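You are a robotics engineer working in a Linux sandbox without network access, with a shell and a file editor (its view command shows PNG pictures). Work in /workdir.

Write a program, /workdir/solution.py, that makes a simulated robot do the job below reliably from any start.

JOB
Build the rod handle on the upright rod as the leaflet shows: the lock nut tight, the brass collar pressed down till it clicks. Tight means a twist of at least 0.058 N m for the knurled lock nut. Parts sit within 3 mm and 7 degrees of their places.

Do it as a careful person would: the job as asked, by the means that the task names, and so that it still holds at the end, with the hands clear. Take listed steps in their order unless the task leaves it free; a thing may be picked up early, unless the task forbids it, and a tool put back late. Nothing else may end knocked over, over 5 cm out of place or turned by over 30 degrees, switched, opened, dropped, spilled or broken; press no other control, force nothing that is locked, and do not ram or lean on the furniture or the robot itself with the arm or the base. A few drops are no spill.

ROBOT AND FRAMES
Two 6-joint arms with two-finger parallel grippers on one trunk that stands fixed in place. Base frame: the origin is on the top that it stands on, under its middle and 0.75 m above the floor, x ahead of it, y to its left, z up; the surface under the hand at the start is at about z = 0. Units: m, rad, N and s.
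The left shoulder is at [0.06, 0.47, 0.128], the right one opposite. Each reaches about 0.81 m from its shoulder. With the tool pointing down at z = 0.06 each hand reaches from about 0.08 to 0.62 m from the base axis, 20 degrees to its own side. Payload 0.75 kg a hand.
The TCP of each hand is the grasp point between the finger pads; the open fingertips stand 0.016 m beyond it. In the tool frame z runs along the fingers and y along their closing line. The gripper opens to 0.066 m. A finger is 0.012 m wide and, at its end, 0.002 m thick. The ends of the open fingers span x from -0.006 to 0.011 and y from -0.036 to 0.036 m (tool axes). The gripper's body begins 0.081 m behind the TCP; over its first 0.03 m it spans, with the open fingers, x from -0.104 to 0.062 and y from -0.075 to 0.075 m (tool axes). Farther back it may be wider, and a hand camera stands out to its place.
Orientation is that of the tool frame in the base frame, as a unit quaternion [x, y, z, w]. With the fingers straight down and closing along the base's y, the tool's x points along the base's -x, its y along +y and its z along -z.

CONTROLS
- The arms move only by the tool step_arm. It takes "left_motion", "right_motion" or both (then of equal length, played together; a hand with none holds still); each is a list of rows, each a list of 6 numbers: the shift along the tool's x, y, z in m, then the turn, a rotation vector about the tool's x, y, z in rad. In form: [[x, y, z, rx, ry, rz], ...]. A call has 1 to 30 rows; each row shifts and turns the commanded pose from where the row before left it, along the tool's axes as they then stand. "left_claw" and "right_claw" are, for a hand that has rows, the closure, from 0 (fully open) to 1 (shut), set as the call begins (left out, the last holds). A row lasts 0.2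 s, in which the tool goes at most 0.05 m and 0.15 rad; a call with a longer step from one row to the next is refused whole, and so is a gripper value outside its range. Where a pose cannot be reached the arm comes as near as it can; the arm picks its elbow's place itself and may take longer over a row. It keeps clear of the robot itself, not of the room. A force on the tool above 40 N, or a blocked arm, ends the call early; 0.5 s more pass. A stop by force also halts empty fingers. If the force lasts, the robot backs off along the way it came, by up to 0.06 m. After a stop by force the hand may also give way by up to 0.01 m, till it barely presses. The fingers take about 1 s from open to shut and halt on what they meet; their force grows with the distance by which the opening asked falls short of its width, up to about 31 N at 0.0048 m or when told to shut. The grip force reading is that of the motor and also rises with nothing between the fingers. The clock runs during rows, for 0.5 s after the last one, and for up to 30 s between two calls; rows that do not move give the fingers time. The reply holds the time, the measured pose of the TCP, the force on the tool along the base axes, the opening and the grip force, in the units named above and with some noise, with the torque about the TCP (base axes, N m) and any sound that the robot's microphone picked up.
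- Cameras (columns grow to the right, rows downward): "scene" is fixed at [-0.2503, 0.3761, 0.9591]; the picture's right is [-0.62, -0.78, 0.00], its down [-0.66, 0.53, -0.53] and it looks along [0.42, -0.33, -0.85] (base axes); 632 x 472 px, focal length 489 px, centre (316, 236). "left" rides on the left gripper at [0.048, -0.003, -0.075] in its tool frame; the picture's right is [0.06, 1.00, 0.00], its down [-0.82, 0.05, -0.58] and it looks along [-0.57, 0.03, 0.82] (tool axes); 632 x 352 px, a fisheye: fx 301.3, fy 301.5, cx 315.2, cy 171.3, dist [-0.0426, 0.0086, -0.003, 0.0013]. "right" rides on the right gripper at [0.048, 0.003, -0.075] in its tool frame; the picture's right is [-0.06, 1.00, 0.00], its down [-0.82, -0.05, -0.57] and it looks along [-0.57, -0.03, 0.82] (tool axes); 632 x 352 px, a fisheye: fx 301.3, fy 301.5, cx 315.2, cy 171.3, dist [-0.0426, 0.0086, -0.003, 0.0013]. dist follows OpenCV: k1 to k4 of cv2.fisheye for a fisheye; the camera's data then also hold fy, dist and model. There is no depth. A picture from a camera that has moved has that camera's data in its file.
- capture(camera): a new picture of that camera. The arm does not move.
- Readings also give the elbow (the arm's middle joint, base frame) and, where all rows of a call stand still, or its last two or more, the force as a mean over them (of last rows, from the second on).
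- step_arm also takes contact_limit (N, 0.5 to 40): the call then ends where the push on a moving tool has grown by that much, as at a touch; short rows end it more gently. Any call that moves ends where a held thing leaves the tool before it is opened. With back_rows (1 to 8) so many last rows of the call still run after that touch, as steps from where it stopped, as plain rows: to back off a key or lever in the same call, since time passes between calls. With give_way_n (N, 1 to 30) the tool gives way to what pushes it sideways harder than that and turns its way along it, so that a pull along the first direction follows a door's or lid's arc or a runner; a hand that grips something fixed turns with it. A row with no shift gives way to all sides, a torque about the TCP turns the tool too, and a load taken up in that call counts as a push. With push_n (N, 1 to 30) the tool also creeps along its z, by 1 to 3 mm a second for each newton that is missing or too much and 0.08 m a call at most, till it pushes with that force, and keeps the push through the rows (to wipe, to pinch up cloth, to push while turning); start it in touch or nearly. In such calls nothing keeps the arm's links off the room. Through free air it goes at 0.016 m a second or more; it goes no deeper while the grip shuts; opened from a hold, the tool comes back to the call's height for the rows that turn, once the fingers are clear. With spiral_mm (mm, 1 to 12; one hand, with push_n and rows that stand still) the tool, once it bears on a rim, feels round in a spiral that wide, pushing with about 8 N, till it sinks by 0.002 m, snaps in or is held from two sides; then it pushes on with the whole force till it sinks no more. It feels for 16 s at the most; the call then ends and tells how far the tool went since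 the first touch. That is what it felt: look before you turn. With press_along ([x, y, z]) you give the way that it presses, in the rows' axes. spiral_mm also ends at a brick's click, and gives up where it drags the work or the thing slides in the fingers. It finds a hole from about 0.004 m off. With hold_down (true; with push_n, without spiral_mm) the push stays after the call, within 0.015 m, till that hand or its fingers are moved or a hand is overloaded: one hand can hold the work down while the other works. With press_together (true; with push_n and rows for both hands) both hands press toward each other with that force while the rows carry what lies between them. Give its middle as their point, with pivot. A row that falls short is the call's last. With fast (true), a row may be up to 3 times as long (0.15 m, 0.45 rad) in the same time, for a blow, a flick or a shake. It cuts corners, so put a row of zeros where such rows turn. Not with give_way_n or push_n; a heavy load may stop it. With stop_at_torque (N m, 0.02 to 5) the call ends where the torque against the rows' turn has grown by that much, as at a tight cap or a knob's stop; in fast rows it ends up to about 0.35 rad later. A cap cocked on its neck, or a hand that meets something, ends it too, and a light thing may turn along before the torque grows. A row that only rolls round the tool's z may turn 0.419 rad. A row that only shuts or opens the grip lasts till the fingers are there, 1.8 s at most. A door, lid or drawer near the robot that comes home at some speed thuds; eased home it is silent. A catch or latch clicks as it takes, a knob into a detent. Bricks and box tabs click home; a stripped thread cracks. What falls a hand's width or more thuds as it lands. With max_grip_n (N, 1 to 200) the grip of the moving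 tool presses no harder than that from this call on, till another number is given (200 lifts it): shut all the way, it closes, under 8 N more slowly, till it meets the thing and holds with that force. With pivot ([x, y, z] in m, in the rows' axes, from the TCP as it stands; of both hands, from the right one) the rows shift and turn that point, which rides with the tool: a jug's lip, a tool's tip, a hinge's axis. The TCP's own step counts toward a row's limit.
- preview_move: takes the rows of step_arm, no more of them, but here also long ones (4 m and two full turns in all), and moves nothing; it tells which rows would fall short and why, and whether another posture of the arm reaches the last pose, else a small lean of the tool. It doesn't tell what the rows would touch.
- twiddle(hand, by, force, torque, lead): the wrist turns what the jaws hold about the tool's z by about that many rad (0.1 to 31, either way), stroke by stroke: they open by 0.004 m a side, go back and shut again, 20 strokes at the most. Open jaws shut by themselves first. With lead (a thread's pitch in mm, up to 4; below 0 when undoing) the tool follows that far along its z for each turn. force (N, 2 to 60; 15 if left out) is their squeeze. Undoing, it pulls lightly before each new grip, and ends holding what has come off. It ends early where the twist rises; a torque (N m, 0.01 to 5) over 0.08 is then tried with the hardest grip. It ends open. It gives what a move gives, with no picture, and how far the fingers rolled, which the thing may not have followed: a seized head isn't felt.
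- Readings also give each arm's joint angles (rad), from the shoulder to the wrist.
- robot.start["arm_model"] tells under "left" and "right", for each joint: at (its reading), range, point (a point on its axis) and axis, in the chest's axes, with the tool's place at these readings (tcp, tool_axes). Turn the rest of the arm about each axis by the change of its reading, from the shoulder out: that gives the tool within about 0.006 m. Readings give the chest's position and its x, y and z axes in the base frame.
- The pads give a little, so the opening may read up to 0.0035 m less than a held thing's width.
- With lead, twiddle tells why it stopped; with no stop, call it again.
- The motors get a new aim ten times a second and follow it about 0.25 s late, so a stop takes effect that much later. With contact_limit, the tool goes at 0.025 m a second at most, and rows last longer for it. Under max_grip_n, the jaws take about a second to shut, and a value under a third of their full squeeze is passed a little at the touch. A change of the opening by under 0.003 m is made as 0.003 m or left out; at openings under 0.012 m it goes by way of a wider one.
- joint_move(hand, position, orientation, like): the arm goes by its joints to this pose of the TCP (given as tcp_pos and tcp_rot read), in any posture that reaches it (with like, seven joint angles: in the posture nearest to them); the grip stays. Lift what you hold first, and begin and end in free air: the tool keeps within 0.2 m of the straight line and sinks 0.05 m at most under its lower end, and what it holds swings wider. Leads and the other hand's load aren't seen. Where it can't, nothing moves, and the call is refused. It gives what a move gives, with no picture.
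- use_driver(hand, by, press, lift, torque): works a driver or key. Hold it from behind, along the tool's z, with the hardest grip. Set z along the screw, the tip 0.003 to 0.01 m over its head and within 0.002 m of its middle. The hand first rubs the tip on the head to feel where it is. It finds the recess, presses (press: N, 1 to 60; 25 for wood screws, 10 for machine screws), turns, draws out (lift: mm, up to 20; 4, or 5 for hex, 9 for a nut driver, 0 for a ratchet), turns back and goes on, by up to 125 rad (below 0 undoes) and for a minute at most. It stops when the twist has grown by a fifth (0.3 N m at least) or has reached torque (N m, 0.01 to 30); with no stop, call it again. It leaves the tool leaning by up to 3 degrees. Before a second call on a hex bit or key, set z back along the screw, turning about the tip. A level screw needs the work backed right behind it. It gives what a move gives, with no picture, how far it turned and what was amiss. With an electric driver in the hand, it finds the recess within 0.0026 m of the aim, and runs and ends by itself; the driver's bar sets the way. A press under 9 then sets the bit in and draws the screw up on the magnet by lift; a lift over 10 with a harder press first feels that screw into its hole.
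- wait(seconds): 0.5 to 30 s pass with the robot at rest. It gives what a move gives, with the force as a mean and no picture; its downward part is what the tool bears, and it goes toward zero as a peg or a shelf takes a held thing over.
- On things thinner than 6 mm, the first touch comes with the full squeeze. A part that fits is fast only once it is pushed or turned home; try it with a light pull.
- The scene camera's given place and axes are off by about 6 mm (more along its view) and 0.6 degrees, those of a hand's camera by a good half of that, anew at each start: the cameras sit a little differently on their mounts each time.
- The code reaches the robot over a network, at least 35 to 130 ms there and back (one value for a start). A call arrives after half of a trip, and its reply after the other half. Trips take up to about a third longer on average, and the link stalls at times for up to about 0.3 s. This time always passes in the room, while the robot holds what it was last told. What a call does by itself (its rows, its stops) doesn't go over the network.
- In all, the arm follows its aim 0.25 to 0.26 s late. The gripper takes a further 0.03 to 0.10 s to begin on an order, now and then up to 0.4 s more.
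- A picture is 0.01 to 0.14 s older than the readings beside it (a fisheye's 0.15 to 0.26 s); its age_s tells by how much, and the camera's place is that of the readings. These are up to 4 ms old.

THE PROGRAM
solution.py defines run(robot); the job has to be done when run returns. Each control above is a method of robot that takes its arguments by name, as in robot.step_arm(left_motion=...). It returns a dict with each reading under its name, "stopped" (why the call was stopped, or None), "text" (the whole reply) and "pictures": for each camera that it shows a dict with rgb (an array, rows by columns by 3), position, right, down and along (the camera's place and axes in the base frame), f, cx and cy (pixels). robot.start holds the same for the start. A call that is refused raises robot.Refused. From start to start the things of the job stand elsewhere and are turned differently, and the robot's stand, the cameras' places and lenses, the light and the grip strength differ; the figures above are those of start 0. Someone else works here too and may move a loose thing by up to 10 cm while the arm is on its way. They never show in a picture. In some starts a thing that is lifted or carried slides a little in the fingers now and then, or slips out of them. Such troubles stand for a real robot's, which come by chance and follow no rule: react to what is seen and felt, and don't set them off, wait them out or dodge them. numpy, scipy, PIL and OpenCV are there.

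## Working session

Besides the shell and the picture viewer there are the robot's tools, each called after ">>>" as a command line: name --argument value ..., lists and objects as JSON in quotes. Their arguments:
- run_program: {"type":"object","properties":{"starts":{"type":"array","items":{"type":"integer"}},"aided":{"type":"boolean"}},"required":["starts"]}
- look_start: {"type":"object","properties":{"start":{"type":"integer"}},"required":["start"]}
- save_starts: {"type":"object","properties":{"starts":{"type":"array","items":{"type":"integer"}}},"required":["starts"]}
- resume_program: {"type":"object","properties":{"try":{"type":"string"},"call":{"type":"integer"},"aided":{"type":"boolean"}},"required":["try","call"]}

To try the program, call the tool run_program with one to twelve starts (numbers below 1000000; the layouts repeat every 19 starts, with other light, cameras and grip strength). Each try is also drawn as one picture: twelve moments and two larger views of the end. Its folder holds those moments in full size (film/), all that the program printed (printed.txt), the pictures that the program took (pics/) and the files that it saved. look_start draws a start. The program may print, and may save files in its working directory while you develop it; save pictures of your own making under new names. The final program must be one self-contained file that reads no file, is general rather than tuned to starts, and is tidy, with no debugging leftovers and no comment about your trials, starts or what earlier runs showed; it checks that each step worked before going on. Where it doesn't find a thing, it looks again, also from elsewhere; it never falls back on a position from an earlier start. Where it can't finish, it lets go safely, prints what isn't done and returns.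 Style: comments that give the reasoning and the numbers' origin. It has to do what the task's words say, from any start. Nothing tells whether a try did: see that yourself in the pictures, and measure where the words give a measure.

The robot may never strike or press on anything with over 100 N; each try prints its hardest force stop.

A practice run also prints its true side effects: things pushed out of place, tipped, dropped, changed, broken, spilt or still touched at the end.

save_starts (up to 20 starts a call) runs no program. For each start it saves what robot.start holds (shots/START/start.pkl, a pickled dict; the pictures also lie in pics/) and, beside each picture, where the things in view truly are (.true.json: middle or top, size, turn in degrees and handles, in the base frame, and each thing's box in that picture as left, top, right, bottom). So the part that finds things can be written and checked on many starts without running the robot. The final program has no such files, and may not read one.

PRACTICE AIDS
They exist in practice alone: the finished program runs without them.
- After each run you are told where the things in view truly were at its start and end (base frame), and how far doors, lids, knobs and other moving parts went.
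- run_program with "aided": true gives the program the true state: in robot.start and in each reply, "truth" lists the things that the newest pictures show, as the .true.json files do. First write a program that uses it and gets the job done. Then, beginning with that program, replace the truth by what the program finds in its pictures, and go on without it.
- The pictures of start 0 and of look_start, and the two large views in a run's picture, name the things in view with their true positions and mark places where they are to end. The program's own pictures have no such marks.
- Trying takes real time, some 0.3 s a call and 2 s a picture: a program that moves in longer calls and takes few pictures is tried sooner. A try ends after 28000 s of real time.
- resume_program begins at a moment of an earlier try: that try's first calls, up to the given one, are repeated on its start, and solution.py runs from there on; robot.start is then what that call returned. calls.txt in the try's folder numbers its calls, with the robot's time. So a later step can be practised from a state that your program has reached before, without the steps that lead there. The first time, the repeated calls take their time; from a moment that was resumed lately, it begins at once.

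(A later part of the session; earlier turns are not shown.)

```bash
cd /workdir && cat src/60_job.py dev/rec.py
```

```text
# ---------------------------------------------------------------------------------------------
# The job
# ---------------------------------------------------------------------------------------------

PARKED = np.array([0.0, -0.5, 1.75, 0.0, 1.88, 0.0])  # high, ahead of the arm's own shoulder
OPEN_VIEW = np.radians(8)  # the fingers leave most free this far above the camera's axis
ROOM_TO_GRIP = 0.014       # how much wider than a part the fingers open
# What the left camera looks at (x, y) to cover its half of the bench, and the hand's heading.
SURVEY = ((0.03, 0.07, -3.1), (0.03, 0.19, -3.2), (0.03, 0.31, -3.3), (0.15, 0.19, -2.2),
          (0.13, 0.05, -2.0), (0.02, 0.17, -2.0), (-0.11, 0.22, -2.2), (-0.10, 0.08, -2.2))
WIDE_SURVEY = ((0.28, 0.05, -1.5), (0.28, 0.25, -1.5), (0.2, 0.42, -2.0), (0.05, 0.42, -2.6),
               (-0.15, 0.3, -2.9), (-0.15, 0.15, -2.9), (0.0, 0.05, -1.6), (0.06, 0.0, -2.6))


def final_feet():
    """The height of each part's foot in the finished handle. The hood rests on the seat's
    shoulder and the nut on the hood; all else is stacked end to end."""
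    feet, top = [], FLANGE_TOP
    for kind in ORDER:
        on_seat = {'hood': 0.038, 'nut': SHAPES['hood'].height}.get(kind)
        feet.append(feet[-1] + on_seat if on_seat else top)
        top = max(top, feet[-1] + SHAPES[kind].height)
    return feet


@dataclass
class Grasp:
    worth: float
    arm: Arm
    pose: tuple
    rise: np.ndarray  # the way up from it that keeps the part between the fingers
    width: float


class Job:
    def __init__(self, robot):
        self.robot = robot
        nowhere = (np.zeros(3), np.eye(3))
        self.arms = [Arm(robot, name, nowhere) for name in ('left', 'right')]
        self.room = Room(nowhere)
        self.out = set()  # the arms that are not parked

    # Getting about ----------------------------------------------------------------------------

    def go(self, arm, posture, opening=None):
        """Travels with one arm, the other one out of the way."""
        if posture is None:
            raise Trouble('a pose is out of reach')
        for other in self.out - {arm}:
            self.room.travel(other, PARKED)
        self.out = {arm}
        self.room.travel(arm, posture, **({} if opening is None else arm.claw(opening)))

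    def viewpoint(self, arm, target, distance, heading, slant):
        """A free posture from which the camera sees the target, near to the view asked."""
        for farther in (0, 0.05, 0.1):
            for turn in (0, 0.3, -0.3, 0.6, -0.6, 1.0, -1.0, 1.5, -1.5):
                for more in (0, 0.25, -0.25):
                    ray = leaning(heading + turn, slant + more)[:, 2] * (distance + farther)
                    axes = leaning(heading + turn, slant + more + CAMERA_DIP - OPEN_VIEW)
                    q = arm.solve((target - ray - axes @ arm.camera_on_hand[0], axes))
                    if q is not None and self.room.clearance(arm, q[None], FULL_OPENING)[0] > 0.03:
                        return q
        return None

    def look_at(self, arm, target, distance, heading, slant=0.2):
        q = self.viewpoint(arm, np.array(target, float), distance, heading, slant)
        if q is None:
            return []
        self.go(arm, q, FULL_OPENING)
        return [arm.look(self.room.top)]

    # Finding things ---------------------------------------------------------------------------

    def begin(self):
        """Clears the scene camera's view, finds the bench and calibrates both arms on it."""
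        for arm in self.arms:
            arm.follow([arm.joints - [0, 0.3, 0.1, 0, 0, 0], PARKED], **arm.claw(FULL_OPENING))
        scene = self.robot.capture(camera='scene')['pictures']['scene']
        self.room.base = inverse(find_bench(scene))
        for arm in self.arms:
            arm.base = self.room.base
        views = self.survey(SURVEY)
        self.room.leaflet = find_leaflet(views) or self.room.leaflet
        self.take_stock(views)

    def survey(self, stations):
        views = []
        for arm in self.arms:
            views += self.look_at(arm, (0, 0, 0), 0.42, -arm.side * 1.9, 0.3)
            for x, y, heading in stations:
                views += self.look_at(arm, (x, arm.side * y, 0), 0.29, arm.side * heading)
        return views

    def take_stock(self, views, middle=(0.08, 0), half_sizes=(0.31, 0.52)):
        """Brings the list of loose parts up to date with the views. Returns those seen."""
        for view in views:
            mark_things(view, self.room)
        gone = [part for part in self.room.loose if sum(
            view.thing[view.silhouette(part.rims())].sum() for view in views) < -100]
        found = find_parts(views, sorted(set(ORDER)), middle, half_sizes)
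        self.room.loose = found + [part for part in self.room.loose if part not in gone and all(
            norm(part.centre - other.centre) > 0.016 for other in found)]
        return found

    def single_out(self, kind):
        """A loose part of this kind, just seen from close by. One that has been moved is sought
        round its last place, then all over the bench, and then beyond it."""
        surveys = [SURVEY, WIDE_SURVEY]
        for _ in range(8):
            known = [part for part in self.room.loose if part.kind == kind]
            if not known:
                if not surveys:
                    break
                self.take_stock(self.survey(surveys.pop(0)))
                continue
            grasp, part = max(((self.plan(part), part) for part in known),
                              key=lambda pair: pair[0].worth if pair[0] else -np.inf)
            arm = grasp.arm if grasp else self.arms[int(part.centre[1] < 0)]
            for distance, half_size in ((0.16 + part.shape.height / 2, 0.05), (0.3, 0.14)):
                views = [view for heading in (-1.7, -3.2) for view in
                         self.look_at(arm, part.centre, distance, arm.side * heading, 0.4)]
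                found = self.take_stock(views, part.centre, (half_size, half_size))
                for seen in found:
                    if seen.kind == kind and norm(seen.centre - part.centre) < 0.025:
                        return seen
            if part in self.room.loose:
                self.room.loose.remove(part)
        raise Trouble(f'no {SHAPES[kind].name} is to be seen')

    # Taking a part ----------------------------------------------------------------------------

    def plan(self, part):
        """The best grasp of a part, or None. The fingers close across its axis, and the hand
        leans at least 45 degrees from that axis, so that the rod will pass before the camera."""
        # The seat is taken by its barrel or its thread, a ring as low as can be.
        levels = (0.021, 0.045) if part.kind == 'seat' else (0.0015, 0.003, 0.005)
        ends = (1, -1) if part.shape.reversible else (1,)
        options = []
        for end, (lean, past), (rank, level), heading, arm in product(
                ends, ((45, 0.002), (60, 0.004), (75, 0.006), (90, 0.007), (100, 0.007)),
                enumerate(levels), np.radians(np.arange(0, 360, 15)), self.arms):
            frame = frame_on(end * part.axis) @ about(2, heading)
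            axes = frame @ leaning(0, np.radians(lean))
            level -= part.shape.height / 2
            pose = (part.centre + frame @ [past, 0, level] - axes @ FINGER_TIP_LOW, axes)
            q = arm.solve(pose) if axes[2, 2] < -0.6 else None
            if q is not None:
                # Best is a level closing line, and a posture far from the joints' limits and
                # near those in which the arm was calibrated.
                worth = (-1.5 * rank - (lean - 45) / 20 - 4 * abs(axes[2, 1])
                         - 15 * max(0.2 - np.minimum(q - JOINT_LOW, JOINT_HIGH - q).min(), 0)
                         - 0.7 * abs(q[2:] - [1.7, 0.4, 1.2, 1.6]).sum())
                options.append(Grasp(worth, arm, pose, unit(UP - axes[2, 1] * axes[:, 1]),
                                     2 * np.interp(level, *part.shape.profile.T)))
        best = None
        for grasp in sorted(options, key=lambda grasp: -grasp.worth):
            if best and grasp.worth < best.worth:
                break
            arm, (position, axes) = grasp.arm, grasp.pose
            way = arm.line((position + grasp.rise * 0.06, axes), grasp.pose, 0.016)
            if way is None:
                continue
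            fingers = finger_balls(*(grasp.width + np.linspace(0, ROOM_TO_GRIP, 3)))
            ground, others = self.room.gaps(arm, way, fingers, spare=part)
            # Enough is 1.7 mm under the fingertips, 5 mm beside them and 12 mm round the hand.
            gap = min(ground.min() / 0.0017, others.min() / 0.005,
                      self.room.body_gap(arm, way).min() / 0.012, 1)
            grasp.worth -= 10 * (1 - gap)
            if gap > 0.25 and (best is None or grasp.worth > best.worth):
                best = grasp
        return best

    def take(self, part):
        """Picks the part up, looking at it twice more on the way. Returns the arm."""
        grasp = self.plan(part)
        if grasp is None:
            raise Trouble(f'the {part.shape.name} lies where the fingers cannot get at it')
        arm, (position, axes) = grasp.arm, grasp.pose
        self.go(arm, arm.solve((position + grasp.rise * 0.045, axes)), grasp.width + ROOM_TO_GRIP)
        seen, tip = part, np.array(FINGER_TIP_LOW)
        for above, within in ((0.018, (0.0015, 0.0015, 0.003)), (0, (0.0012, 0.0012, 0.0008))):
            seen = fit_part(seen, [arm.look(self.room.top)], (8, 5, 3, 2),
                            (0.002, 0.002, 0.0003, 0.003))
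            if seen.score < 0.25:
                raise Trouble(f'the {part.shape.name} is no longer where it was')
            pose = (position + seen.centre - part.centre + grasp.rise * above, axes)
            arm.glide((pose[0] + grasp.rise * 0.001, axes), 0.006)
            arm.settle(pose, tip, np.array(within))
        arm.grip(0)
        if abs(arm.opening - grasp.width + 0.0015) > 0.0035:  # the pads give up to 3.5 mm
            raise Trouble(f'the fingers did not close on the {part.shape.name}')
        self.room.loose.remove(part)
        held = seen.moved(inverse(arm.hand()))
        # The flat pads centre the part and set its axis square to their closing line.
        arm.held = Part(part.kind, held.centre * [1, 0, 1], unit(held.axis * [1, 0, 1]))
        if part.shape.reversible and held.axis[0] < 0:
            arm.held.axis *= -1
        arm.shift(grasp.rise * 0.045, 0.01)
        self.measure(arm)
        return arm

    def measure(self, arm):
        """Looks how the part sits in the fingers now, for it may have slid. Returns how far its
        foot has moved."""
        if arm.opening < 0.012:
            raise Trouble(f'the {arm.held.shape.name} has slipped out')
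        view = arm.look(self.room.top)
        known = arm.carried()
        best = fit_part(known, [view], (12, 8, 5, 3, 2, 2), (0.003, 0.003, 0.001, 0.005))
        turned = fit_part(best, [view], (4, 3, 2, 2))
        if angle_between(turned.axis, best.axis) > 0.05 and turned.score > best.score + 0.04:
            best = turned  # one picture gives a turn only to about 0.02 rad
        if best.score < 0.5:  # a good fit scores 0.6 to 0.9
            closing = arm.hand()[1][:, 1]
            for turn, shift in product((0, -0.3, 0.3, -0.6, 0.6), (0, -0.005, 0.005)):
                guess = Part(known.kind, known.centre + np.cross(closing, known.axis) * shift,
                             rotation(closing * turn) @ known.axis)
                other = fit_part(guess, [view], (12, 8, 5, 3, 2, 2))
                best = other if other.score > best.score + 0.08 else best
        if best.score < 0.25:
            raise Trouble(f'the {known.shape.name} is not to be seen in the fingers')
        arm.held = best.moved(inverse(arm.hand()))
        return norm(best.foot - known.foot)

    # Threading --------------------------------------------------------------------------------

    @staticmethod
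    def upright(arm, heading, foot):
        """The hand's pose in which the held part stands upright with its foot there."""
        lean = np.arctan2(arm.held.axis[0], -arm.held.axis[2])
        axes = leaning(heading, lean)
        axes = swing(axes @ arm.held.axis, UP) @ axes
        return foot - axes @ arm.held.foot, axes

    def rod_heading(self, arm):
        """A heading in which the hand can bring its part over the rod. Along the board the camera
        sees the most of it, and slightly toward the trunk the wrist is well bent."""
        for turn in (0, 0.25, -0.25, 0.5, -0.5, 0.8, -0.8, 1.2, -1.2):
            heading = -arm.side * (1.92 + turn)
            way = arm.line(*(self.upright(arm, heading, UP * (ROD_TOP + z)) for z in (0.04, -0.05)),
                           0.01)
            if way is not None and self.room.body_gap(arm, way).min() > 0.004:
                return heading
        raise Trouble('the part cannot be brought over the rod as it is held')

    def slip_over(self, arm, heading, mouth, depth):
        """Lowers the held part over an end (a point) by the depth. It goes in short steps, each
        steered anew, since the arm drifts by millimetres on a longer one. Where the part
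        catches, it is lifted, measured and tried again slightly to one side."""
        for aside in [0 * UP] * 2 + list(circle(0 * UP, 0.0008)[::6]):
            target = mouth + aside
            arm.glide(self.upright(arm, heading, target + UP * 0.006), 0.008)
            arm.settle(self.upright(arm, heading, target + UP * 0.003), arm.held.foot,
                       np.array([0.0007, 0.0007, 0.002]))
            free, lag = (arm.aim, arm.slack), 0.0
            foot = arm.carried().foot
            # The arm gives about 2 N a mm: 6 mm of lag is a clear but gentle touch.
            while foot[2] > mouth[2] - depth + 0.001 and lag < 0.006:
                step = np.r_[np.clip(0.7 * (target - foot)[:2], -0.0008, 0.0008), -0.0025]
                arm.glide(self.upright(arm, heading, foot + step))
                wanted, foot = foot + step, arm.carried().foot
                lag = max(lag + foot[2] - wanted[2], 0)
            self.measure(arm)
            part = arm.carried()
            if (part.foot[2] < mouth[2] - depth + 0.003 and norm((part.foot - mouth)[:2]) < 0.003
                    and angle_between(part.axis, UP) < 0.2):
                return
            if lag > 0.003:
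                arm.send([free[0]])
                arm.slack = free[1]
            arm.shift(UP * (mouth[2] + 0.008 - arm.carried().rims()[:, 2].min()), 0.004)
            self.measure(arm)
        raise Trouble(f'the {arm.held.shape.name} does not go on')

    def thread(self, arm, foot):
        """Puts the held part on the rod and leads it down to near its place."""
        kind, heading = arm.held.kind, self.rod_heading(arm)
        ahead = about(2, heading)[:, 0]
        # From just before the rod, one picture shows both the part and the rod's tip.
        self.go(arm, arm.solve(self.upright(arm, heading, UP * (ROD_TOP + 0.02) - ahead * 0.038)))
        self.measure(arm)
        for _ in range(3):
            arm.glide(self.upright(arm, heading, UP * (ROD_TOP + 0.01) - ahead * 0.026))
            if self.measure(arm) < 0.001:
                break
        depth = {'seat': 0.025, 'collar': 0.01}.get(kind, 0.014)
        self.slip_over(arm, heading, UP * ROD_TOP, depth)
        if kind in ('hood', 'nut'):
            arm.glide(self.upright(arm, heading, UP * (self.room.top + 0.012)), 0.008)
            self.measure(arm)
            self.slip_over(arm, heading, UP * self.room.top, 0.008)
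        elif kind != 'collar':
            way = [arm.solve(self.upright(arm, heading, UP * z))
                   for z in np.arange(foot + 0.004, arm.carried().foot[2], 0.008)[::-1]]
            arm.follow(list(takewhile(
                lambda q: q is not None and self.room.body_gap(arm, q[None])[0] > 0.003, way)))
        return heading

    def let_go(self, arm):
        """Opens the fingers and draws them back, level, from round the rod."""
        arm.grip(min(max(arm.opening, 0.03) + ROOM_TO_GRIP, FULL_OPENING), max_grip_n=200)
        arm.held = None
        position, axes = arm.hand()
        ahead = unit(np.cross(UP, axes[:, 1]))
        if norm(position[:2]) < 0.03:
            arm.shift(UP * 0.01 - ahead * 0.045, 0.01)
        else:
            arm.shift(UP * 0.04, 0.01)

    def height_on_rod(self, arm, kind, foot):
        """How far above its place the part sits."""
        view = arm.look(foot + SHAPES[kind].height + 0.01)
        fits = [fit_part(Part(kind, UP * (foot + SHAPES[kind].height / 2 + above), UP), [view],
                         (4, 3, 2), (0.0005, 0.0005, 0.003, 0.003))
                for above in np.arange(-0.012, 0.03, 0.003)]
        dbg('on rod', [(round((p.foot[2] - foot) * 1e3, 1).item(), round(float(p.score), 2)) for p in fits])
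        return max(fits, key=lambda part: part.score).foot[2] - foot

    def put_on(self, kind, foot):
        arm = self.take(self.single_out(kind))
        heading = self.thread(arm, foot)
        if kind == 'collar':
            self.press_collar(arm, heading, foot)
        self.let_go(arm)
        self.room.top = max(self.room.top, foot + SHAPES[kind].height)
        self.height_on_rod(arm, kind, foot)

    # The nut and the collar -------------------------------------------------------------------

    def tighten(self, foot):
        """Screws the nut down. The seat would spin along, so the other hand holds it."""
        turner, holder = sorted(self.arms, key=lambda arm: norm(compose(arm.base, (arm.shoulder, np.eye(3)))[0]))
        # The fingers point straight down, their tips 4 mm above the hood. Their pads lie mostly
        # to the camera's side of the wrist's axis, so the nut is taken a little to that side.
        pinch = np.array([0.001, 0, 0.016])
        poses = [(UP * (foot + 0.004) - leaning(h, 0) @ pinch, leaning(h, 0))
                 for h in turner.side * np.radians([70, 80, 60, 90, 50])]
        pose = poses[0]
        outside = UP * 0.025 - pose[1][:, 0] * -0.045
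        self.go(turner, turner.solve((pose[0] + outside, pose[1])), 0.05)
        turner.look(self.room.top)
        turner.glide((pose[0] + UP * 0.025, pose[1]), 0.008)
        turner.glide((pose[0] + UP * 0.002, pose[1]), 0.008)
        axes = leaning(-holder.side * 1.92, np.radians(80))
        hold = (UP * (foot - 0.03) - axes @ [0.003, 0, 0.006], axes)
        self.out = set(self.arms)
        self.room.travel(holder, holder.solve((hold[0] - axes[:, 2] * 0.05, axes)), **holder.claw(0.05))
        holder.look(self.room.top)
        holder.glide(hold, 0.008)
        holder.look(self.room.top)
        holder.settle(hold, UP * 0.006, np.array([0.0006, 0.0015, 0.0015]))
        holder.grip(0)
        holder.shift(-UP * 0.002)
        for stroke in range(14):
            turner.roll(turner.side * (turner.joints[5] - 0.9) - 1.5, 0.4)
            turner.look(self.room.top)
            axes = swing(turner.hand()[1][:, 2], -UP) @ turner.hand()[1]
            turner.settle((UP * (foot + 0.004) - axes @ pinch, axes), pinch, np.array([0.0007, 0.0007, 0.0012]))
            turner.grip(0, max_grip_n=10)
            start = turner.joints[5]
            stopped = turner.roll(3.0, 0.2, stop_at_torque=0.07)
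            turned = abs(turner.joints[5] - start)
            dbg('stroke', stroke, turned, stopped, turner.opening, turner.hand()[0], turner.reply[turner.name + '_ft_torque'], holder.hand()[0])
            if stopped:
                for _ in range(10):
                    turner.roll(0.04, 0.04)
                    dbg('   ', turner.joints[5], turner.aim[5], turner.opening, turner.reply[turner.name + '_ft_torque'])
                    if abs(turner.reply[turner.name + '_ft_torque'][2]) > 0.2:
                        break
            turner.grip(0.04)
            if stopped:
                break
        turner.grip(0.05, max_grip_n=200)
        turner.roll(turner.side * (turner.joints[5] - turner.solve(pose)[5]), 0.4)
        self.let_go(holder)
        self.room.travel(holder, PARKED)
        self.out = {turner}
        turner.glide((pose[0] + UP * 0.025, pose[1]), 0.008)
        turner.glide((pose[0] + outside, pose[1]), 0.008)

    def press_collar(self, arm, heading, foot):
        arm.heard = ''
        for _ in range(12):
            arm.shift(-UP * 0.002)
            dbg('press', arm.carried().foot, arm.reply[arm.name + '_ft_force'], arm.heard)
            if 'click' in arm.heard:
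                break
        self.measure(arm)
        arm.send([arm.joints])


def run(robot):
    job = Job(robot)
    job.begin()
    for kind, foot in zip(ORDER, final_feet()):
        for attempt in range(3):
            try:
                job.put_on(kind, foot)
                break
            except Trouble as trouble:
                print(kind, trouble)
                dbg('TROUBLE', traceback.format_exc())
                for arm in job.out:
                    if arm.held and arm.opening > 0.012:
                        return
                    job.let_go(arm)
        else:
            return
        if kind == 'nut':
            job.tighten(foot)
    for arm in job.arms:
        job.go(arm, PARKED)

# ---- development only ----
import pickle, time, traceback, zlib
np.set_printoptions(suppress=True, linewidth=200, precision=4)
LOG = []
T0 = time.time()
class Rec:
    def __init__(s, robot):
        s._r = robot; s.start = robot.start; s.Refused = robot.Refused; s.truth = robot.start.get('truth'); s.n = 0; s.t = 0
    def __getattr__(s, name):
        def call(**kw):
            r = getattr(s._r, name)(**kw); s.n += 1; s.t = r.get('time', s.t)
            if name == 'capture' and r.get('truth'): s.truth = r['truth']
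            LOG.append(dict(call=name, kw=kw, n=s.n, r={k: v for k, v in r.items() if k != 'pictures'}))
            ex = [l for l in r['text'].split('\n') if not l.startswith(('left_', 'right_', 'time', 'chest', 'right joints', 'left joints', 'taken'))]
            if ex: dbg('   >>', name, ex)
            return r
        return call
DBG = open('debug.txt', 'w')
REC = None
def dbg(*a):
    print(f'[{REC.n} {REC.t:.0f}s {time.time()-T0:.0f}r]', *a, file=DBG, flush=True)
_look = Arm.look
_snap = Arm.snap
def snap(self):
    self._pic = _snap(self); self._before = self.camera_model(self.joints, self.errors); return self._pic
Arm.snap = snap
def look(self, bare_from):
    v = _look(self, bare_from); picture, before = self._pic, self._before
    v.n = REC.n
    LOG.append(dict(call='view', n=REC.n, arm=self.name, picture=picture, pose=v.pose, before=before, free=np.packbits(v.free), truth=REC.truth, held=self.held and (self.held.kind, self.held.centre, self.held.axis),
                    hand=self.hand(), joints=self.joints, opening=self.opening, top=bare_from, base=self.base, coh=self.camera_on_hand, matches=v.matches))
    dbg('   look', self.name, 'matches', v.matches, 'corr', ((v.pose[0] - before[0]) * 1e3).round(1), np.degrees(rotation_vector(v.pose[1] @ before[1].T)).round(2))
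    return v
Arm.look = look
_run = run
def run(robot):
    global REC
    REC = Rec(robot)
    try: _run(REC)
    finally: pickle.dump(LOG, open('log.pkl', 'wb'))
NAMES = {s.name: k for k, s in SHAPES.items()}
ORIGIN = {}
def truths(kind=None):
    out = []
    for t in REC.truth or []:
        if t['name'] in ('rod stand', 'rod work board'):
            c = np.array(t['centre'])
            if t['name'] in ORIGIN and norm(ORIGIN[t['name']] - c) > 0: dbg('   MOVED', t['name'], c, t['yaw'], t['tilt'])
            ORIGIN[t['name']] = c
    for t in REC.truth or []:
        if t['name'] in NAMES and kind in (None, NAMES[t['name']]) and 'rod stand' in ORIGIN:
            out.append((NAMES[t['name']], np.array(t['centre']) - ORIGIN['rod stand'] * [1, 1, 0], t))
    return out
def versus(tag, p):
    T = truths(p.kind); s = ''
    if T:
        k, c, t = min(T, key=lambda x: norm(x[1] - p.centre)); s = f"err {((p.centre - c) * 1e3).round(1)} true tilt {t['tilt']} yaw {t['yaw']}"
    dbg('  ', tag, p.kind, (p.centre * 1e3).round(1), 'tilt %.1f score %.2f' % (np.degrees(angle_between(p.axis, UP)), p.score), s)
def wrap(cls, name, after):
    f = getattr(cls, name)
    def g(self, *a, **k):
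        r = f(self, *a, **k); after(self, r, *a, **k); return r
    setattr(cls, name, g)
wrap(Job, 'single_out', lambda j, r, kind: versus('SINGLED', r))
def _after_measure(j, r, arm):
    versus('measure moved %.1f lean %.0f op %.1f' % (r * 1e3, np.degrees(np.arctan2(arm.held.axis[0], -arm.held.axis[2])), arm.opening * 1e3), arm.carried())
    LOG.append(dict(call='fit', n=REC.n, part=(arm.held.kind, arm.carried().centre, arm.carried().axis)))
wrap(Job, 'measure', _after_measure)
wrap(Job, 'plan', lambda j, g, p: dbg('   plan', p.kind, p.centre, g and (g.arm.name, round(g.worth, 1), g.pose[1][:, 2].round(2), g.arm.solve(g.pose).round(1))))
wrap(Job, 'take_stock', lambda j, r, *a: dbg('   stock', [(p.kind, round(float(p.score), 2)) for p in r], len(j.room.loose)))
wrap(Arm, 'settle', lambda a, r, pose, point, *x: dbg('   settle', r, ((a.hand()[0] + a.hand()[1] @ point - pose[0] - pose[1] @ point) * 1e3).round(1)))
wrap(Arm, 'follow', lambda a, r, *x, **k: a.held and norm(a.carried().foot[:2]) < 0.01 and dbg('      foot', (a.carried().foot * 1e3).round(1), a.reply[a.name + '_ft_force']))
wrap(Job, 'height_on_rod', lambda j, r, *a: dbg('STACK', r, [(k, c * 1e3, t['tilt'], t['foot_top_z']) for k, c, t in sorted(truths(), key=lambda x: x[1][2]) if norm(c[:2]) < 0.02][-1:]))
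```

```bash
cd /workdir && cat src/20_view.py src/30_find.py
```

```text
# ---------------------------------------------------------------------------------------------
# Pictures, and fitting known outlines to them
# ---------------------------------------------------------------------------------------------

def sample(image, pixels):
    """The image at fractional (column, row) places."""
    grid = pixels.reshape(-1, pixels.shape[-2], 2).astype(np.float32)
    values = cv2.remap(image, grid, None, cv2.INTER_LINEAR, borderMode=cv2.BORDER_REPLICATE)
    return values.reshape(pixels.shape[:-1] + image.shape[2:])


class View:
    """A picture with its lens and its camera's pose (axes: right, down, along)."""

    def __init__(self, picture, pose):
        self.pose = pose
        self.focal = np.array([picture['f'], picture.get('fy', picture['f'])])
        self.middle = np.array([picture['cx'], picture['cy']])
        self.fisheye = picture.get('dist')
        self.image = cv2.GaussianBlur(np.asarray(picture['rgb'], np.float32), (0, 0), 0.7)
        # In logarithms light and colour cast are mere offsets; the 12 calms the grain in the dark.
        self.log = np.log(self.image + 12)
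        self.free = np.zeros(self.image.shape[:2], np.uint8)  # 0 where the view is blocked
        self.free[2:-2, 2:-2] = 1

    def _stretch(self, angle):
        return 1 + sum(k * angle ** (2 * i + 2) for i, k in enumerate(self.fisheye))

    def project(self, points, pose=None):
        position, axes = pose or self.pose
        p = (points - position) @ axes
        if self.fisheye is None:
            return p[..., :2] / p[..., 2:] * self.focal + self.middle
        angle = np.arctan2(norm(p[..., :2]), p[..., 2])[..., None]
        return unit(p[..., :2]) * angle * self._stretch(angle) * self.focal + self.middle

    def on_plane(self, pixels, height):
        """Where the pixels' rays meet a level plane."""
        x = (np.asarray(pixels, float) - self.middle) / self.focal
        radius = norm(x)[..., None]
        angle = np.arctan(radius)
        if self.fisheye is not None:
            for _ in range(6):
                angle = radius / self._stretch(angle)
        ray = np.concatenate([unit(x) * np.sin(angle), np.cos(angle)], -1) @ self.pose[1].T
        return self.pose[0] + ray * (height - self.pose[0][2]) / np.minimum(ray[..., 2:], -1e-3)

    def scale_at(self, point):
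        """Pixels per metre."""
        return self.focal[0] / norm(point - self.pose[0])

    def sees(self, pixels):
        return sample(self.free, pixels) > 0

    def silhouette(self, points, border=0):
        """A mask of the hull of the points, `border` pixels wider."""
        hull = cv2.convexHull(np.round(self.project(points)).astype(np.int32))
        mask = cv2.fillConvexPoly(np.zeros_like(self.free), hull, 1)
        return cv2.polylines(mask, [hull], True, 1, 2 * border + 1) > 0

    def across(self, points, tangents):
        """The pixels of points on edges, and the edges' normals in the picture."""
        pixels = self.project(points)
        along = self.project(points + 2e-4 * tangents) - pixels
        return pixels, unit(np.c_[-along[:, 1], along[:, 0]])

    def nearest_edges(self, pixels, normals, reach, strength=None):
        """Looks along each normal for a strong, near edge. Gives its pixel and its strength."""
        offsets = np.arange(-reach - 0.5, reach + 0.6, 0.5)
        line = pixels[:, None] + normals[:, None] * offsets[:, None]
        half = normals[:, None] / 2
        if strength is None:
            g = norm(sample(self.image, line + half) - sample(self.image, line - half))
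        else:
            g = strength(line, half)
        peaks = g[:, 1:-1] * ((g[:, 1:-1] >= g[:, 2:]) & (g[:, 1:-1] > g[:, :-2]))
        i = np.arange(len(pixels))
        k = (peaks * np.exp(-(offsets[1:-1] / reach) ** 2)).argmax(1) + 1
        vertex = (g[i, k - 1] - g[i, k + 1]) / (2 * (g[i, k - 1] + g[i, k + 1]) - 4 * g[i, k] - 1e-6)
        found = pixels + normals * (offsets[k] + 0.5 * np.clip(vertex, -1, 1))[:, None]
        return found, peaks[i, k - 1] * self.sees(found) * self.sees(pixels)


EDGE = 4.0  # grey levels per pixel; the cameras' grain stays below this


def fit_step(pixels_of, found, normals, tolerance, prior):
    """A robust least-squares step that brings model edges onto found ones.

    pixels_of(step) gives the model's pixels and prior(step) the other residuals, in standard
    deviations. Returns the step and the information that the edges alone give about it."""
    def misses(step):
        return ((pixels_of(step) - found) * normals).sum(1) / tolerance

    zero = np.zeros(6)
    miss, pull = misses(zero), prior(zero)
    slope = np.array([misses(e) - miss for e in np.eye(6) * 1e-6]).T / 1e-6
    pull_slope = np.array([prior(e) - pull for e in np.eye(6) * 1e-6]).T / 1e-6
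    step = zero
    for softness in (9, 4, 1, 1, 1):
        weighted = slope.T / (1 + (miss + slope @ step) ** 2 / softness)
        step = -np.linalg.solve(weighted @ slope + pull_slope.T @ pull_slope,
                                weighted @ miss + pull_slope.T @ pull)
    return step, weighted @ slope


def visible(profile, bore, eye, points):
    """Which points on a turned body the body itself does not hide (all in its own frame)."""
    way = points[:, None] + unit(eye - points)[:, None] * np.geomspace(4e-4, 0.1, 22)[:, None]
    radius = norm(way[..., :2])
    wall = np.interp(way[..., 2], profile[:, 0], profile[:, 1], 0, 0)
    return ~((radius < wall - 2e-5) & (radius > bore + 2e-5)).any(1)


def turned_edges(profile, bore, eye, spacing):
    """Points and tangents of the rims and flanks that an eye sees of a turned body."""
    points, tangents = [], []
    mouths = [(profile[0, 0], bore), (profile[-1, 0], bore)] if bore else []
    for h, r in list(profile) + mouths:
        a = np.linspace(0, 2 * np.pi, max(10, int(2 * np.pi * r / spacing)), endpoint=False)
        points.append(np.c_[r * np.cos(a), r * np.sin(a), h + 0 * a])
        tangents.append(np.c_[-np.sin(a), np.cos(a), 0 * a])
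    aside = norm(eye[:2]) + 1e-9
    for (h0, r0), (h1, r1) in zip(profile, profile[1:]):
        if h1 == h0:
            continue
        grazing = (r0 + (r1 - r0) / (h1 - h0) * (eye[2] - h0)) / aside
        if abs(grazing) > 0.97:
            continue
        count = max(1, int((h1 - h0) * aside / norm(eye - UP * (h0 + h1) / 2) / spacing))
        for a in np.arctan2(eye[1], eye[0]) + np.array([-1, 1]) * np.arccos(grazing):
            out = np.array([np.cos(a), np.sin(a), 0])
            low, run = out * r0 + UP * h0, out * (r1 - r0) + UP * (h1 - h0)
            points.append(low + run * (np.arange(count)[:, None] + 0.5) / count)
            tangents.append(np.tile(unit(run), (count, 1)))
    points, tangents = np.vstack(points), np.vstack(tangents)
    seen = visible(profile, bore, eye, points)
    return points[seen], tangents[seen]


def plate_edges(plate, spacing):
    """Points round the top of the board or the stand, and their outward directions."""
    points, outward = [], []
    for axis, sign in ((0, 1), (0, -1), (1, 1), (1, -1)):
        run = np.arange(0.008 - plate[1 - axis], plate[1 - axis] - 0.007, spacing)[:, None]
        out = np.eye(3)[axis] * sign
        points.append(out * plate[axis] + np.eye(3)[1 - axis] * run + UP * plate[2])
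        outward.append(np.tile(out, (len(run), 1)))
    return np.vstack(points), np.vstack(outward)


def bench_edges(view, reach, bare_from):
    """Matches of the edges of the board, its pegs, the stand and the rod: points, pixels and normals."""
    warmth = view.log[..., 0] - view.log[..., 2]
    red = view.image[..., 0]
    eye = view.pose[0]
    matches = []
    # Outward, the blue board gives way to the warmer table and the red stand to the blue board.
    for plate, spacing, sign, least in ((BOARD, 0.005, 1, 0.2), (STAND, 0.003, -1, 0.5)):
        points, outward = plate_edges(plate, spacing)
        if reach < 10:  # the flanks blur the edges that face the camera
            averted = (unit(eye - points) * outward).sum(1) < 0.05
            points, outward = points[averted], outward[averted]

        def strength(line, half):
            change = sample(warmth, line + 8 * half) - sample(warmth, line - 8 * half)
            step = sample(red, line + half) - sample(red, line - half)
            return np.maximum(sign * step, 0) * (sign * change > least)

        pixels, normals = view.across(points, np.cross(UP, outward))
        matches.append((points, normals, *view.nearest_edges(pixels, normals, reach, strength)))
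    if reach < 5:
        ring = about(2, np.arange(8) * np.pi / 4)
        points = np.vstack([peg.foot + UP * peg.shape.height + ring[..., 0] * peg.shape.radius
                            for peg in PEGS])
        pixels, normals = view.across(points, np.tile(ring[..., 1], (len(PEGS), 1)))
        found, strengths = view.nearest_edges(pixels, normals, reach)
        matches.append((points, normals, found, strengths * (view.scale_at(points) > 750)))
    if reach < 10 and bare_from < ROD_TOP - 2 * TAPER:
        rod = np.array([(bare_from, ROD_RADIUS), (ROD_TOP - TAPER, ROD_RADIUS),
                        (ROD_TOP, TIP_RADIUS)])
        points, tangents = turned_edges(rod, 0, eye, 0.0008)
        keep = (points[:, 2] > ROD_TOP - 0.04) | (np.arange(len(points)) % 3 == 0)
        keep &= points[:, 2] > bare_from + 0.002
        pixels, normals = view.across(points[keep], tangents[keep])
        matches.append((points[keep], normals, *view.nearest_edges(pixels, normals, reach)))
    points, normals, found, strengths = (np.concatenate(m) for m in zip(*matches))
    good = strengths > EDGE
    return points[good], found[good], normals[good]


def locate_camera(view, doubt, bare_from):
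    """Corrects the view's pose against the bench. `doubt` is how far off (m) it may be; its
    turn may be off by 3 rad per metre of that. Returns the edges' information and number."""
    guess = view.pose
    spread = np.repeat([doubt, 3 * doubt], 3)
    for reach in [r for r in (50, 35, 22, 12) if r < doubt * 4000] + [8, 6, 4, 2.5, 2]:
        points, found, normals = bench_edges(view, reach, bare_from)
        so_far = np.r_[view.pose[0] - guess[0], rotation_vector(view.pose[1] @ guess[1].T)]
        # Neighbouring edge points err alike, so the guess counts three times as sure as it is.
        step, information = fit_step(lambda s: view.project(points, nudged(view.pose, s)), found,
                                     normals, reach / 4, lambda s: 3 * (so_far + s) / spread)
        view.pose = nudged(view.pose, step)
    on_edge = abs(((view.project(points) - found) * normals).sum(1)) < 0.8
    return information / 9, int(on_edge.sum())


# A finger in the hand's frame, with y counted outward from its gripping face (from the hand
# cameras' pictures; the task gives the tip's z): the corners of its blade and of its knuckle.
FINGER_BACK, FINGER_TIP_TOP = (0.0199, 0.0121, -0.0309), (0.0081, 0.0, 0.016)
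FINGER_TIP_LOW, FINGER_BELLY = (-0.0022, 0.0, 0.016), (-0.0116, 0.0, -0.0409)
FINGER_BLADE = [FINGER_BACK, FINGER_TIP_TOP, FINGER_TIP_LOW, FINGER_BELLY, (-0.016, 0, -0.065),
                (0.024, 0.016, -0.045), (0.02, 0, -0.065)]
FINGER_KNUCKLE = [(0.024, 0, -0.043), (0.0305, 0, -0.05), (0.0305, 0.02, -0.05),
                  (0.02, 0.03, -0.075), (-0.016, 0, -0.065), (0, 0.02, -0.085)]


def finger_points(corners, opening, side):
    return (np.array(corners) + [0, opening / 2, 0]) * [1, side, 1]


def locate_on_hand(views, opening):
    """The camera's place in the hand's frame, from the dark outline of the open fingers.
    The views come with the camera's nominal pose in that frame."""
    points, tangents = [], []
    for side in (-1, 1):
        corners = finger_points(FINGER_BLADE[:4], opening, side)
        for a, b, count in zip(corners, corners[1:], (20, 12, 20)):
            points.append(a + (b - a) * np.linspace(0.1, 0.9, count)[:, None])
            tangents.append(np.tile(unit(b - a) * side, (count, 1)))
    points, tangents = np.vstack(points), np.vstack(tangents)
    view = views[0]
    view.image = np.mean([v.image for v in views], axis=0)  # only the fingers stay sharp
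    grey = np.log(cv2.GaussianBlur(view.image.mean(2), (0, 0), 1.3) + 15)
    normals = view.across(points, tangents)[1]
    # The mounts are off by about 3 mm along each axis; search four times that.
    shifts = np.stack(np.meshgrid(*[np.arange(-12, 13) / 1000] * 3), -1).reshape(-1, 3)
    pixels = view.project(points - shifts[:, None])
    contrast = sample(grey, pixels + 2.5 * normals) - sample(grey, pixels - 2.5 * normals)
    view.pose = (view.pose[0] + shifts[np.clip(contrast, -0.4, 0.4).mean(1).argmax()], view.pose[1])
    for reach in (4, 3, 2):
        pixels, normals = view.across(points, tangents)
        found = view.nearest_edges(pixels, normals, reach)[0]
        step = fit_step(lambda s: view.project(points, nudged(view.pose, s)), found, normals,
                        reach / 4, lambda s: s / np.repeat([0.003, 1e-5], 3))[0]
        view.pose = nudged(view.pose, step)
    return view.pose


def find_bench(picture):
    """The bench's pose in the robot's base frame, to about 1 cm, from the scene camera."""
    axes = np.c_[picture['right'], picture['down'], picture['along']]
    view = View(picture, (np.array(picture['position']), axes))
    cell = 0.002
    x, y = np.meshgrid(np.arange(-0.05, 0.55, cell), np.arange(-0.6, 0.6, cell), indexing='ij')
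    places = np.stack([x, y, 0 * x + STAND[2]], -1)
    top_down = sample(view.log, view.project(places))
    warmth = top_down[..., 0] - top_down[..., 2]
    redness = top_down[..., 0] - top_down[..., 1]
    # The stand is the rectangle of its size that is redder and warmer than what borders it.
    u, v = np.meshgrid(*[np.arange(-55, 56) * cell] * 2, indexing='ij')
    best = (0.0, None)
    for turn in np.radians(np.arange(-30, 31, 2)):
        local = np.stack([u, v, 0 * u], -1) @ about(2, turn)
        beyond = np.maximum(abs(local[..., 0]) - STAND[0], abs(local[..., 1]) - STAND[1])
        inner, outer = (beyond < 0) & (beyond > -0.02), (beyond > 0) & (beyond < 0.02)
        fit = cv2.filter2D(warmth + redness, -1, inner / inner.sum() - outer / outer.sum())
        i = np.unravel_index(fit.argmax(), fit.shape)
        best = max(best, (fit[i], (places[i] * [1, 1, 0], about(2, turn))), key=lambda b: b[0])
    if best[0] < 0.8:  # the stand scores about 2
        raise Trouble('the rod stand is not in view')
    return best[1]



# ---------------------------------------------------------------------------------------------
# Finding the parts
# ---------------------------------------------------------------------------------------------

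def outline_matches(part, view, reach):
    """The part's edge points in free view, their normals, and the nearest edges' pixels and
    strengths."""
    frame = frame_on(part.axis)
    points, tangents = turned_edges(part.shape.profile, part.shape.bore,
                                    (view.pose[0] - part.centre) @ frame,
                                    3 / view.scale_at(part.centre))
    points = part.centre + points @ frame.T
    pixels, normals = view.across(points, tangents @ frame.T)

    def strength(line, half):
        """Only what changes across the model's edge counts, not what changes along it."""
        along = half[..., ::-1] * [1, -1]
        change = [norm(sample(view.image, line + d) - sample(view.image, line - d))
                  for d in (half, along)]
        brightness = sample(view.image, line).mean((1, 2))[:, None] + 25
        return np.maximum(change[0] - 0.7 * change[1], 0) / brightness

    found, strengths = view.nearest_edges(pixels, normals, reach, strength)
    seen = view.sees(pixels)
    return points[seen], normals[seen], found[seen], strengths[seen]


PART_EDGE = 0.05  # relative change per pixel; the grain stays below this


def fit_part(guess, views, reaches, spread=(0.004, 0.004, 0.004, 0.2)):
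    """Moves a part till its outline lies on the pictures' edges. `spread` tells how far the
    guess may be off along x, y and z and in its turn. The score is the outline's share found."""
    part, spread = guess, np.repeat(spread, [1, 1, 1, 3])
    for reach in reaches:
        matches = [outline_matches(part, view, reach) for view in views]
        normals, found, strengths = (np.concatenate([m[i] for m in matches]) for i in (1, 2, 3))
        good = strengths > PART_EDGE
        if good.sum() < 8:
            return Part(guess.kind, guess.centre, guess.axis)

        def pixels_of(step):
            turn = rotation(step[3:])
            return np.vstack([view.project((m[0] - part.centre) @ turn.T + part.centre + step[:3])
                              for view, m in zip(views, matches)])[good]

        so_far = np.r_[part.centre - guess.centre, np.cross(guess.axis, part.axis)]
        step = fit_step(pixels_of, found[good], normals[good], reach / 4,
                        lambda s: 3 * (so_far + s) / spread)[0]
        miss = ((pixels_of(step) - found[good]) * normals[good]).sum(1)
        part = Part(part.kind, part.centre + step[:3], rotation(step[3:]) @ part.axis,
                    np.exp(-(miss / 0.9) ** 2).sum() / len(good))
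    return part


def find_leaflet(views):
    """The middle of the leaflet's foot and the way that it leans back, or None. Its white sheet
    is found first by its lower edge, then by its side edges."""
    def brighter(inside, outside):
        total = count = 0
        for view in views:
            a, b, grey = view.project(inside), view.project(outside), view.log.mean(2)
            seen = view.sees(a) & view.sees(b)
            total += (np.clip(sample(grey, a) - sample(grey, b), -0.25, 0.25) * seen).sum(1)
            count += seen.sum(1)
        return total / (count + 20)

    turn, x, y = (a.ravel() for a in np.meshgrid(np.radians(np.arange(-24, 24.1, 0.75)),
                                                 np.arange(0.13, 0.36, 0.0015), (-0.22, 0.22)))
    back, along = np.moveaxis(about(2, turn)[:, None, :, :2], -1, 0)
    line = np.c_[x, y, 0 * x][:, None] + along * np.c_[np.linspace(-0.12, 0.12, 17)]
    fit = brighter(line + 0.002 * back, line - 0.002 * back) * ~over(line, BOARD, 0.008).any(1)
    i = fit.argmax()
    if fit[i] < 0.1:  # the sheet's edge scores about 0.2
        return None
    back, along = back[i, 0], along[i, 0]
    feet = line[i, 8] + along * np.c_[np.arange(-0.2, 0.2, 0.001)]
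    rise = (UP + back * np.tan(LEAFLET_LEAN)) * np.c_[np.linspace(0.005, 0.12, 32)]
    outward = along * np.c_[[1, -1] * 16]
    sides = feet[:, None] + rise + outward * LEAFLET_WIDTH / 2
    foot = feet[brighter(sides - 0.003 * outward, sides + 0.003 * outward).argmax()]
    return foot - 0.004 * back, back  # its card stands out that much before the edge seen


# Colours as logarithms against the grey table: brightness, red over green, green over blue.
# Each has its mean and its spread over many lights and angles; the metal ones glint.
COLOURS = {'rubber': ((-0.95, 0.01, -0.06), (0.25, 0.04, 0.04)),
           'pale': ((0.05, 0.12, 0.26), (0.35, 0.13, 0.11)),
           'dark': ((-0.60, 0.57, 0.22), (0.30, 0.08, 0.08)),
           'seat': ((-1.15, 0.10, -0.06), (0.35, 0.12, 0.07)),
           'hood': ((-0.15, -0.06, -0.10), (0.50, 0.06, 0.07)),
           'nut': ((-0.50, -0.58, -0.44), (0.55, 0.19, 0.22)),
           'cone': ((0.05, 0.12, 0.26), (0.35, 0.13, 0.11)),
           'collar': ((-0.25, 0.10, 0.34), (0.40, 0.13, 0.22))}
BOARD_TO_TABLE = np.array([0.81, 0.57, 0.27])  # the same in red, green and blue


def mark_things(view, room):
    """Gives the view `colour` (as above) and `thing`: 1 where a pixel differs from the bare
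    table, board or stand, -1 where it does not, and 0 where that cannot be told."""
    pixels = np.indices(view.free.shape)[::-1].transpose(1, 2, 0)
    table, board, stand = (view.on_plane(pixels, z) for z in (0, BOARD[2], STAND[2]))
    free = view.free.copy()
    for peg in PEGS:
        free[view.silhouette(peg.rims())] = 0
    for z in np.arange(STAND[2], min(ROD_TOP, view.pose[0][2] - 0.04), 0.02):
        radius = 0.017 if z < room.top else ROD_RADIUS + 0.001
        if (UP * z - view.pose[0]) @ view.pose[1][:, 2] > 0:
            free[view.silhouette(np.r_[circle(UP * z, radius), circle(UP * (z + 0.02), radius)])] = 0
    past_stand = ~over(stand, STAND, 0.002) & ~over(board, STAND, 0.002)
    sight = np.linspace(table[2::4, 2::4], view.pose[0], 14)
    on_table = cv2.resize(room.to_furniture(sight).min(0), free.shape[::-1]) > 0.004
    on_table &= (table[..., 0] > -0.225) & (norm(table) < 0.6)  # it ends 0.235 m behind the rod
    grounds = [past_stand & on_table & ~over(board, BOARD) & ~over(table, BOARD, 0.001),
               past_stand & over(board, BOARD), over(stand, STAND)]
    grounds = [cv2.erode(ground * free, np.ones((5, 5))) > 0 for ground in grounds]
    excess, known = np.zeros_like(view.log), np.zeros_like(free)
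    for ground in grounds:
        if ground.sum() > 300:
            excess[ground], known[ground] = view.log[ground] - np.median(view.log[ground], 0), 1

    def size(d):
        """Shadows change the brightness far more than the hue."""
        return np.hypot(d.mean(2) / 0.33, norm(d - d.mean(2, keepdims=True)) / 0.13)

    odd = size(excess)
    for _ in range(3):  # takes soft shadows out: they are smooth over about 12 mm
        weight = (known * np.exp(-odd ** 2))[..., None]
        smooth = cv2.GaussianBlur(np.dstack([excess * weight, weight]), (0, 0),
                                  0.012 * view.focal[0] / view.pose[0][2])
        odd = size(excess - smooth[..., :3] / (smooth[..., 3:] + 1e-4))
    # A blurred edge lies where the difference has about half its size.
    thing = odd > np.maximum(1.2, 0.45 * cv2.dilate(odd, np.ones((5, 5))))
    # The steel hood on the table, or cork in the sun, may stand out by its edges alone.
    sharp = view.log - cv2.GaussianBlur(view.log, (0, 0), 3)
    edges = np.min([np.hypot(*[norm(g) for g in np.gradient(image, axis=(0, 1))])
                    for image in (view.log, sharp)], axis=0) > PART_EDGE
    closed = ndimage.binary_fill_holes(ndimage.binary_closing((thing | edges) & known, iterations=2))
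    thing |= ndimage.binary_dilation(ndimage.binary_erosion(closed, iterations=6), iterations=4)
    view.thing = (np.where(thing, 1, -1) * known).astype(np.float32)
    white = np.median(np.r_[view.log[grounds[0]], view.log[grounds[1]] + BOARD_TO_TABLE], 0)
    view.colour = (view.log - white) @ np.array([[1 / 3, 1, 0], [1 / 3, -1, 1], [1 / 3, 0, -1]])


def resting_axes(kind, place):
    """The ways in which a part may rest there: on an end, leaning on a plate's edge, or lying."""
    axes = [UP]
    for plate in (BOARD, STAND):
        beyond = abs(place[:2]) - plate[:2]
        if abs(beyond.max()) < 0.02:
            outward = np.eye(3)[beyond.argmax()] * np.sign(place)
            axes += [UP * np.cos(tilt) + outward * np.sin(tilt) for tilt in (0.4, 0.65)]
    turns = np.arange(0, np.pi, np.pi / (12 if kind == 'seat' else 6))
    axes += list(about(2, turns)[..., 0])
    return axes if SHAPES[kind].reversible else axes + [-axis for axis in axes]


def best_cover(kind, axis, place, views):
    """Shifts a resting part about the place till it covers the most pixels of things."""
    rims = Part(kind, 0 * UP, axis).rims()
    span = np.linspace(-1, 1, 13) * (0.03 if kind == 'seat' else 0.012)
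    centres = place * [1, 1, 0] + np.stack(np.meshgrid(span, span, 0), -1).reshape(-1, 3)
    centres[:, 2] = (ground_height(centres[:, None] + rims) - rims[:, 2]).max(1)
    cover = 0
    for view in views:
        middle = centres[len(centres) // 2]
        inside = np.argwhere(view.silhouette(middle + rims))[:, ::-1] - view.project(middle)
        if len(inside):
            some = inside[np.linspace(0, len(inside) - 1, 250).astype(int)]
            cover += sample(view.thing, view.project(centres)[:, None] + some).mean(1) * len(inside)
    return Part(kind, centres[np.argmax(cover)], axis, np.max(cover))


def likeness(part, views):
    """How well a fitted part explains the pictures: by its outline on edges, by things inside
    and bare ground round it, and by its colour. True parts get over 1.3, shadows under 1."""
    inside, rim, colours = [], [], []
    for view in views:
        mask = view.silhouette(part.rims())
        wider = view.silhouette(part.rims(), int(0.004 * view.scale_at(part.centre)) + 1)
        inside.append(view.thing[mask])
        rim.append(view.thing[wider & ~mask])
        near_end = part.axis * np.sign((view.pose[0] - part.centre) @ part.axis)
        mouth = circle(part.centre + near_end * part.shape.height / 2, part.shape.bore, part.axis)
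        colours.append(view.colour[mask & ~view.silhouette(mouth) & (view.thing != 0)])
    inside, rim, colours = (np.concatenate(a) for a in (inside, rim, colours))
    if len(colours) < 40:
        return -1.0
    overlap = (inside > 0).sum() / ((inside != 0).sum() + (rim > 0).sum() + (inside == 0).sum() / 5)
    mean, spread = COLOURS[part.kind]
    strange = norm((np.median(colours, 0) - mean) / spread)
    upright = abs(part.axis[2]) if part.shape.reversible else part.axis[2]
    unusual = upright < (-0.5 if part.kind == 'seat' else 0.5)
    return part.score + overlap - 0.15 * max(strange - 1.5, 0) - 0.12 * unusual


def recognise(place, views, kinds):
    """The part that best explains the thing seen at the place, with its likeness as score."""
    ring = circle(place, 0.02)
    worth = [view.sees(view.project(ring)).mean() ** 2 * view.scale_at(place) for view in views]
    views = [views[i] for i in np.argsort(worth)[::-1][:4] if worth[i] > 0.4 * max(worth)]
    guesses = []
    for kind in kinds:
        covers = [best_cover(kind, axis, place, views) for axis in resting_axes(kind, place)]
        guesses += covers[:1] + sorted(covers[1:], key=lambda p: -p.score)[:3]
    most = max(guess.score for guess in guesses)
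    best = Part(guesses[0].kind, place, UP, -1.0)
    for guess in guesses:
        guess.score, share = 0.0, guess.score / max(most, 1)
        if share > 0.4 and likeness(guess, views) > 0.25:
            # Most parts stand level, so a tilt has to fit clearly better to be believed.
            for tilt, bonus in ((0.2, 0), (1e-4, 0.05))[:1 + int(abs(guess.axis[2]))]:
                part = fit_part(guess, views, (6, 4, 3, 2, 2), (0.004, 0.004, 0.002, tilt))
                part.score = likeness(part, views) + bonus
                best = max(best, part, key=lambda p: p.score)
    return best


def find_parts(views, kinds, middle, half_sizes):
    """The parts within a rectangle, in views whose things are marked."""
    x, y = (middle[i] + np.arange(-half_sizes[i], half_sizes[i], 0.002) for i in (0, 1))
    places = np.stack(np.meshgrid(x, y, 0.0), -1)[:, :, 0]
    places[..., 2] = ground_height(places) + 0.008
    pixels = [view.project(places) for view in views]
    tried, parts = np.zeros(places.shape[:2], bool), []
    while True:
        votes = np.array([sample(view.thing, p) for view, p in zip(views, pixels)])
        share = (ndimage.gaussian_filter(np.maximum(votes, 0).sum(0), 3)
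                 / (ndimage.gaussian_filter(abs(votes).sum(0), 3) + 0.25)) * ~tried
        if share.max() < 0.4:  # the collar, the smallest part, reaches about 0.6
            return parts
        place = places[np.unravel_index(share.argmax(), share.shape)]
        tried |= norm(places - place) < 0.012
        part = recognise(place, views, kinds)
        if part.score > 1.1:
            parts.append(part)
            for view in views:
                view.thing[view.silhouette(part.rims(), 2)] = 0
```

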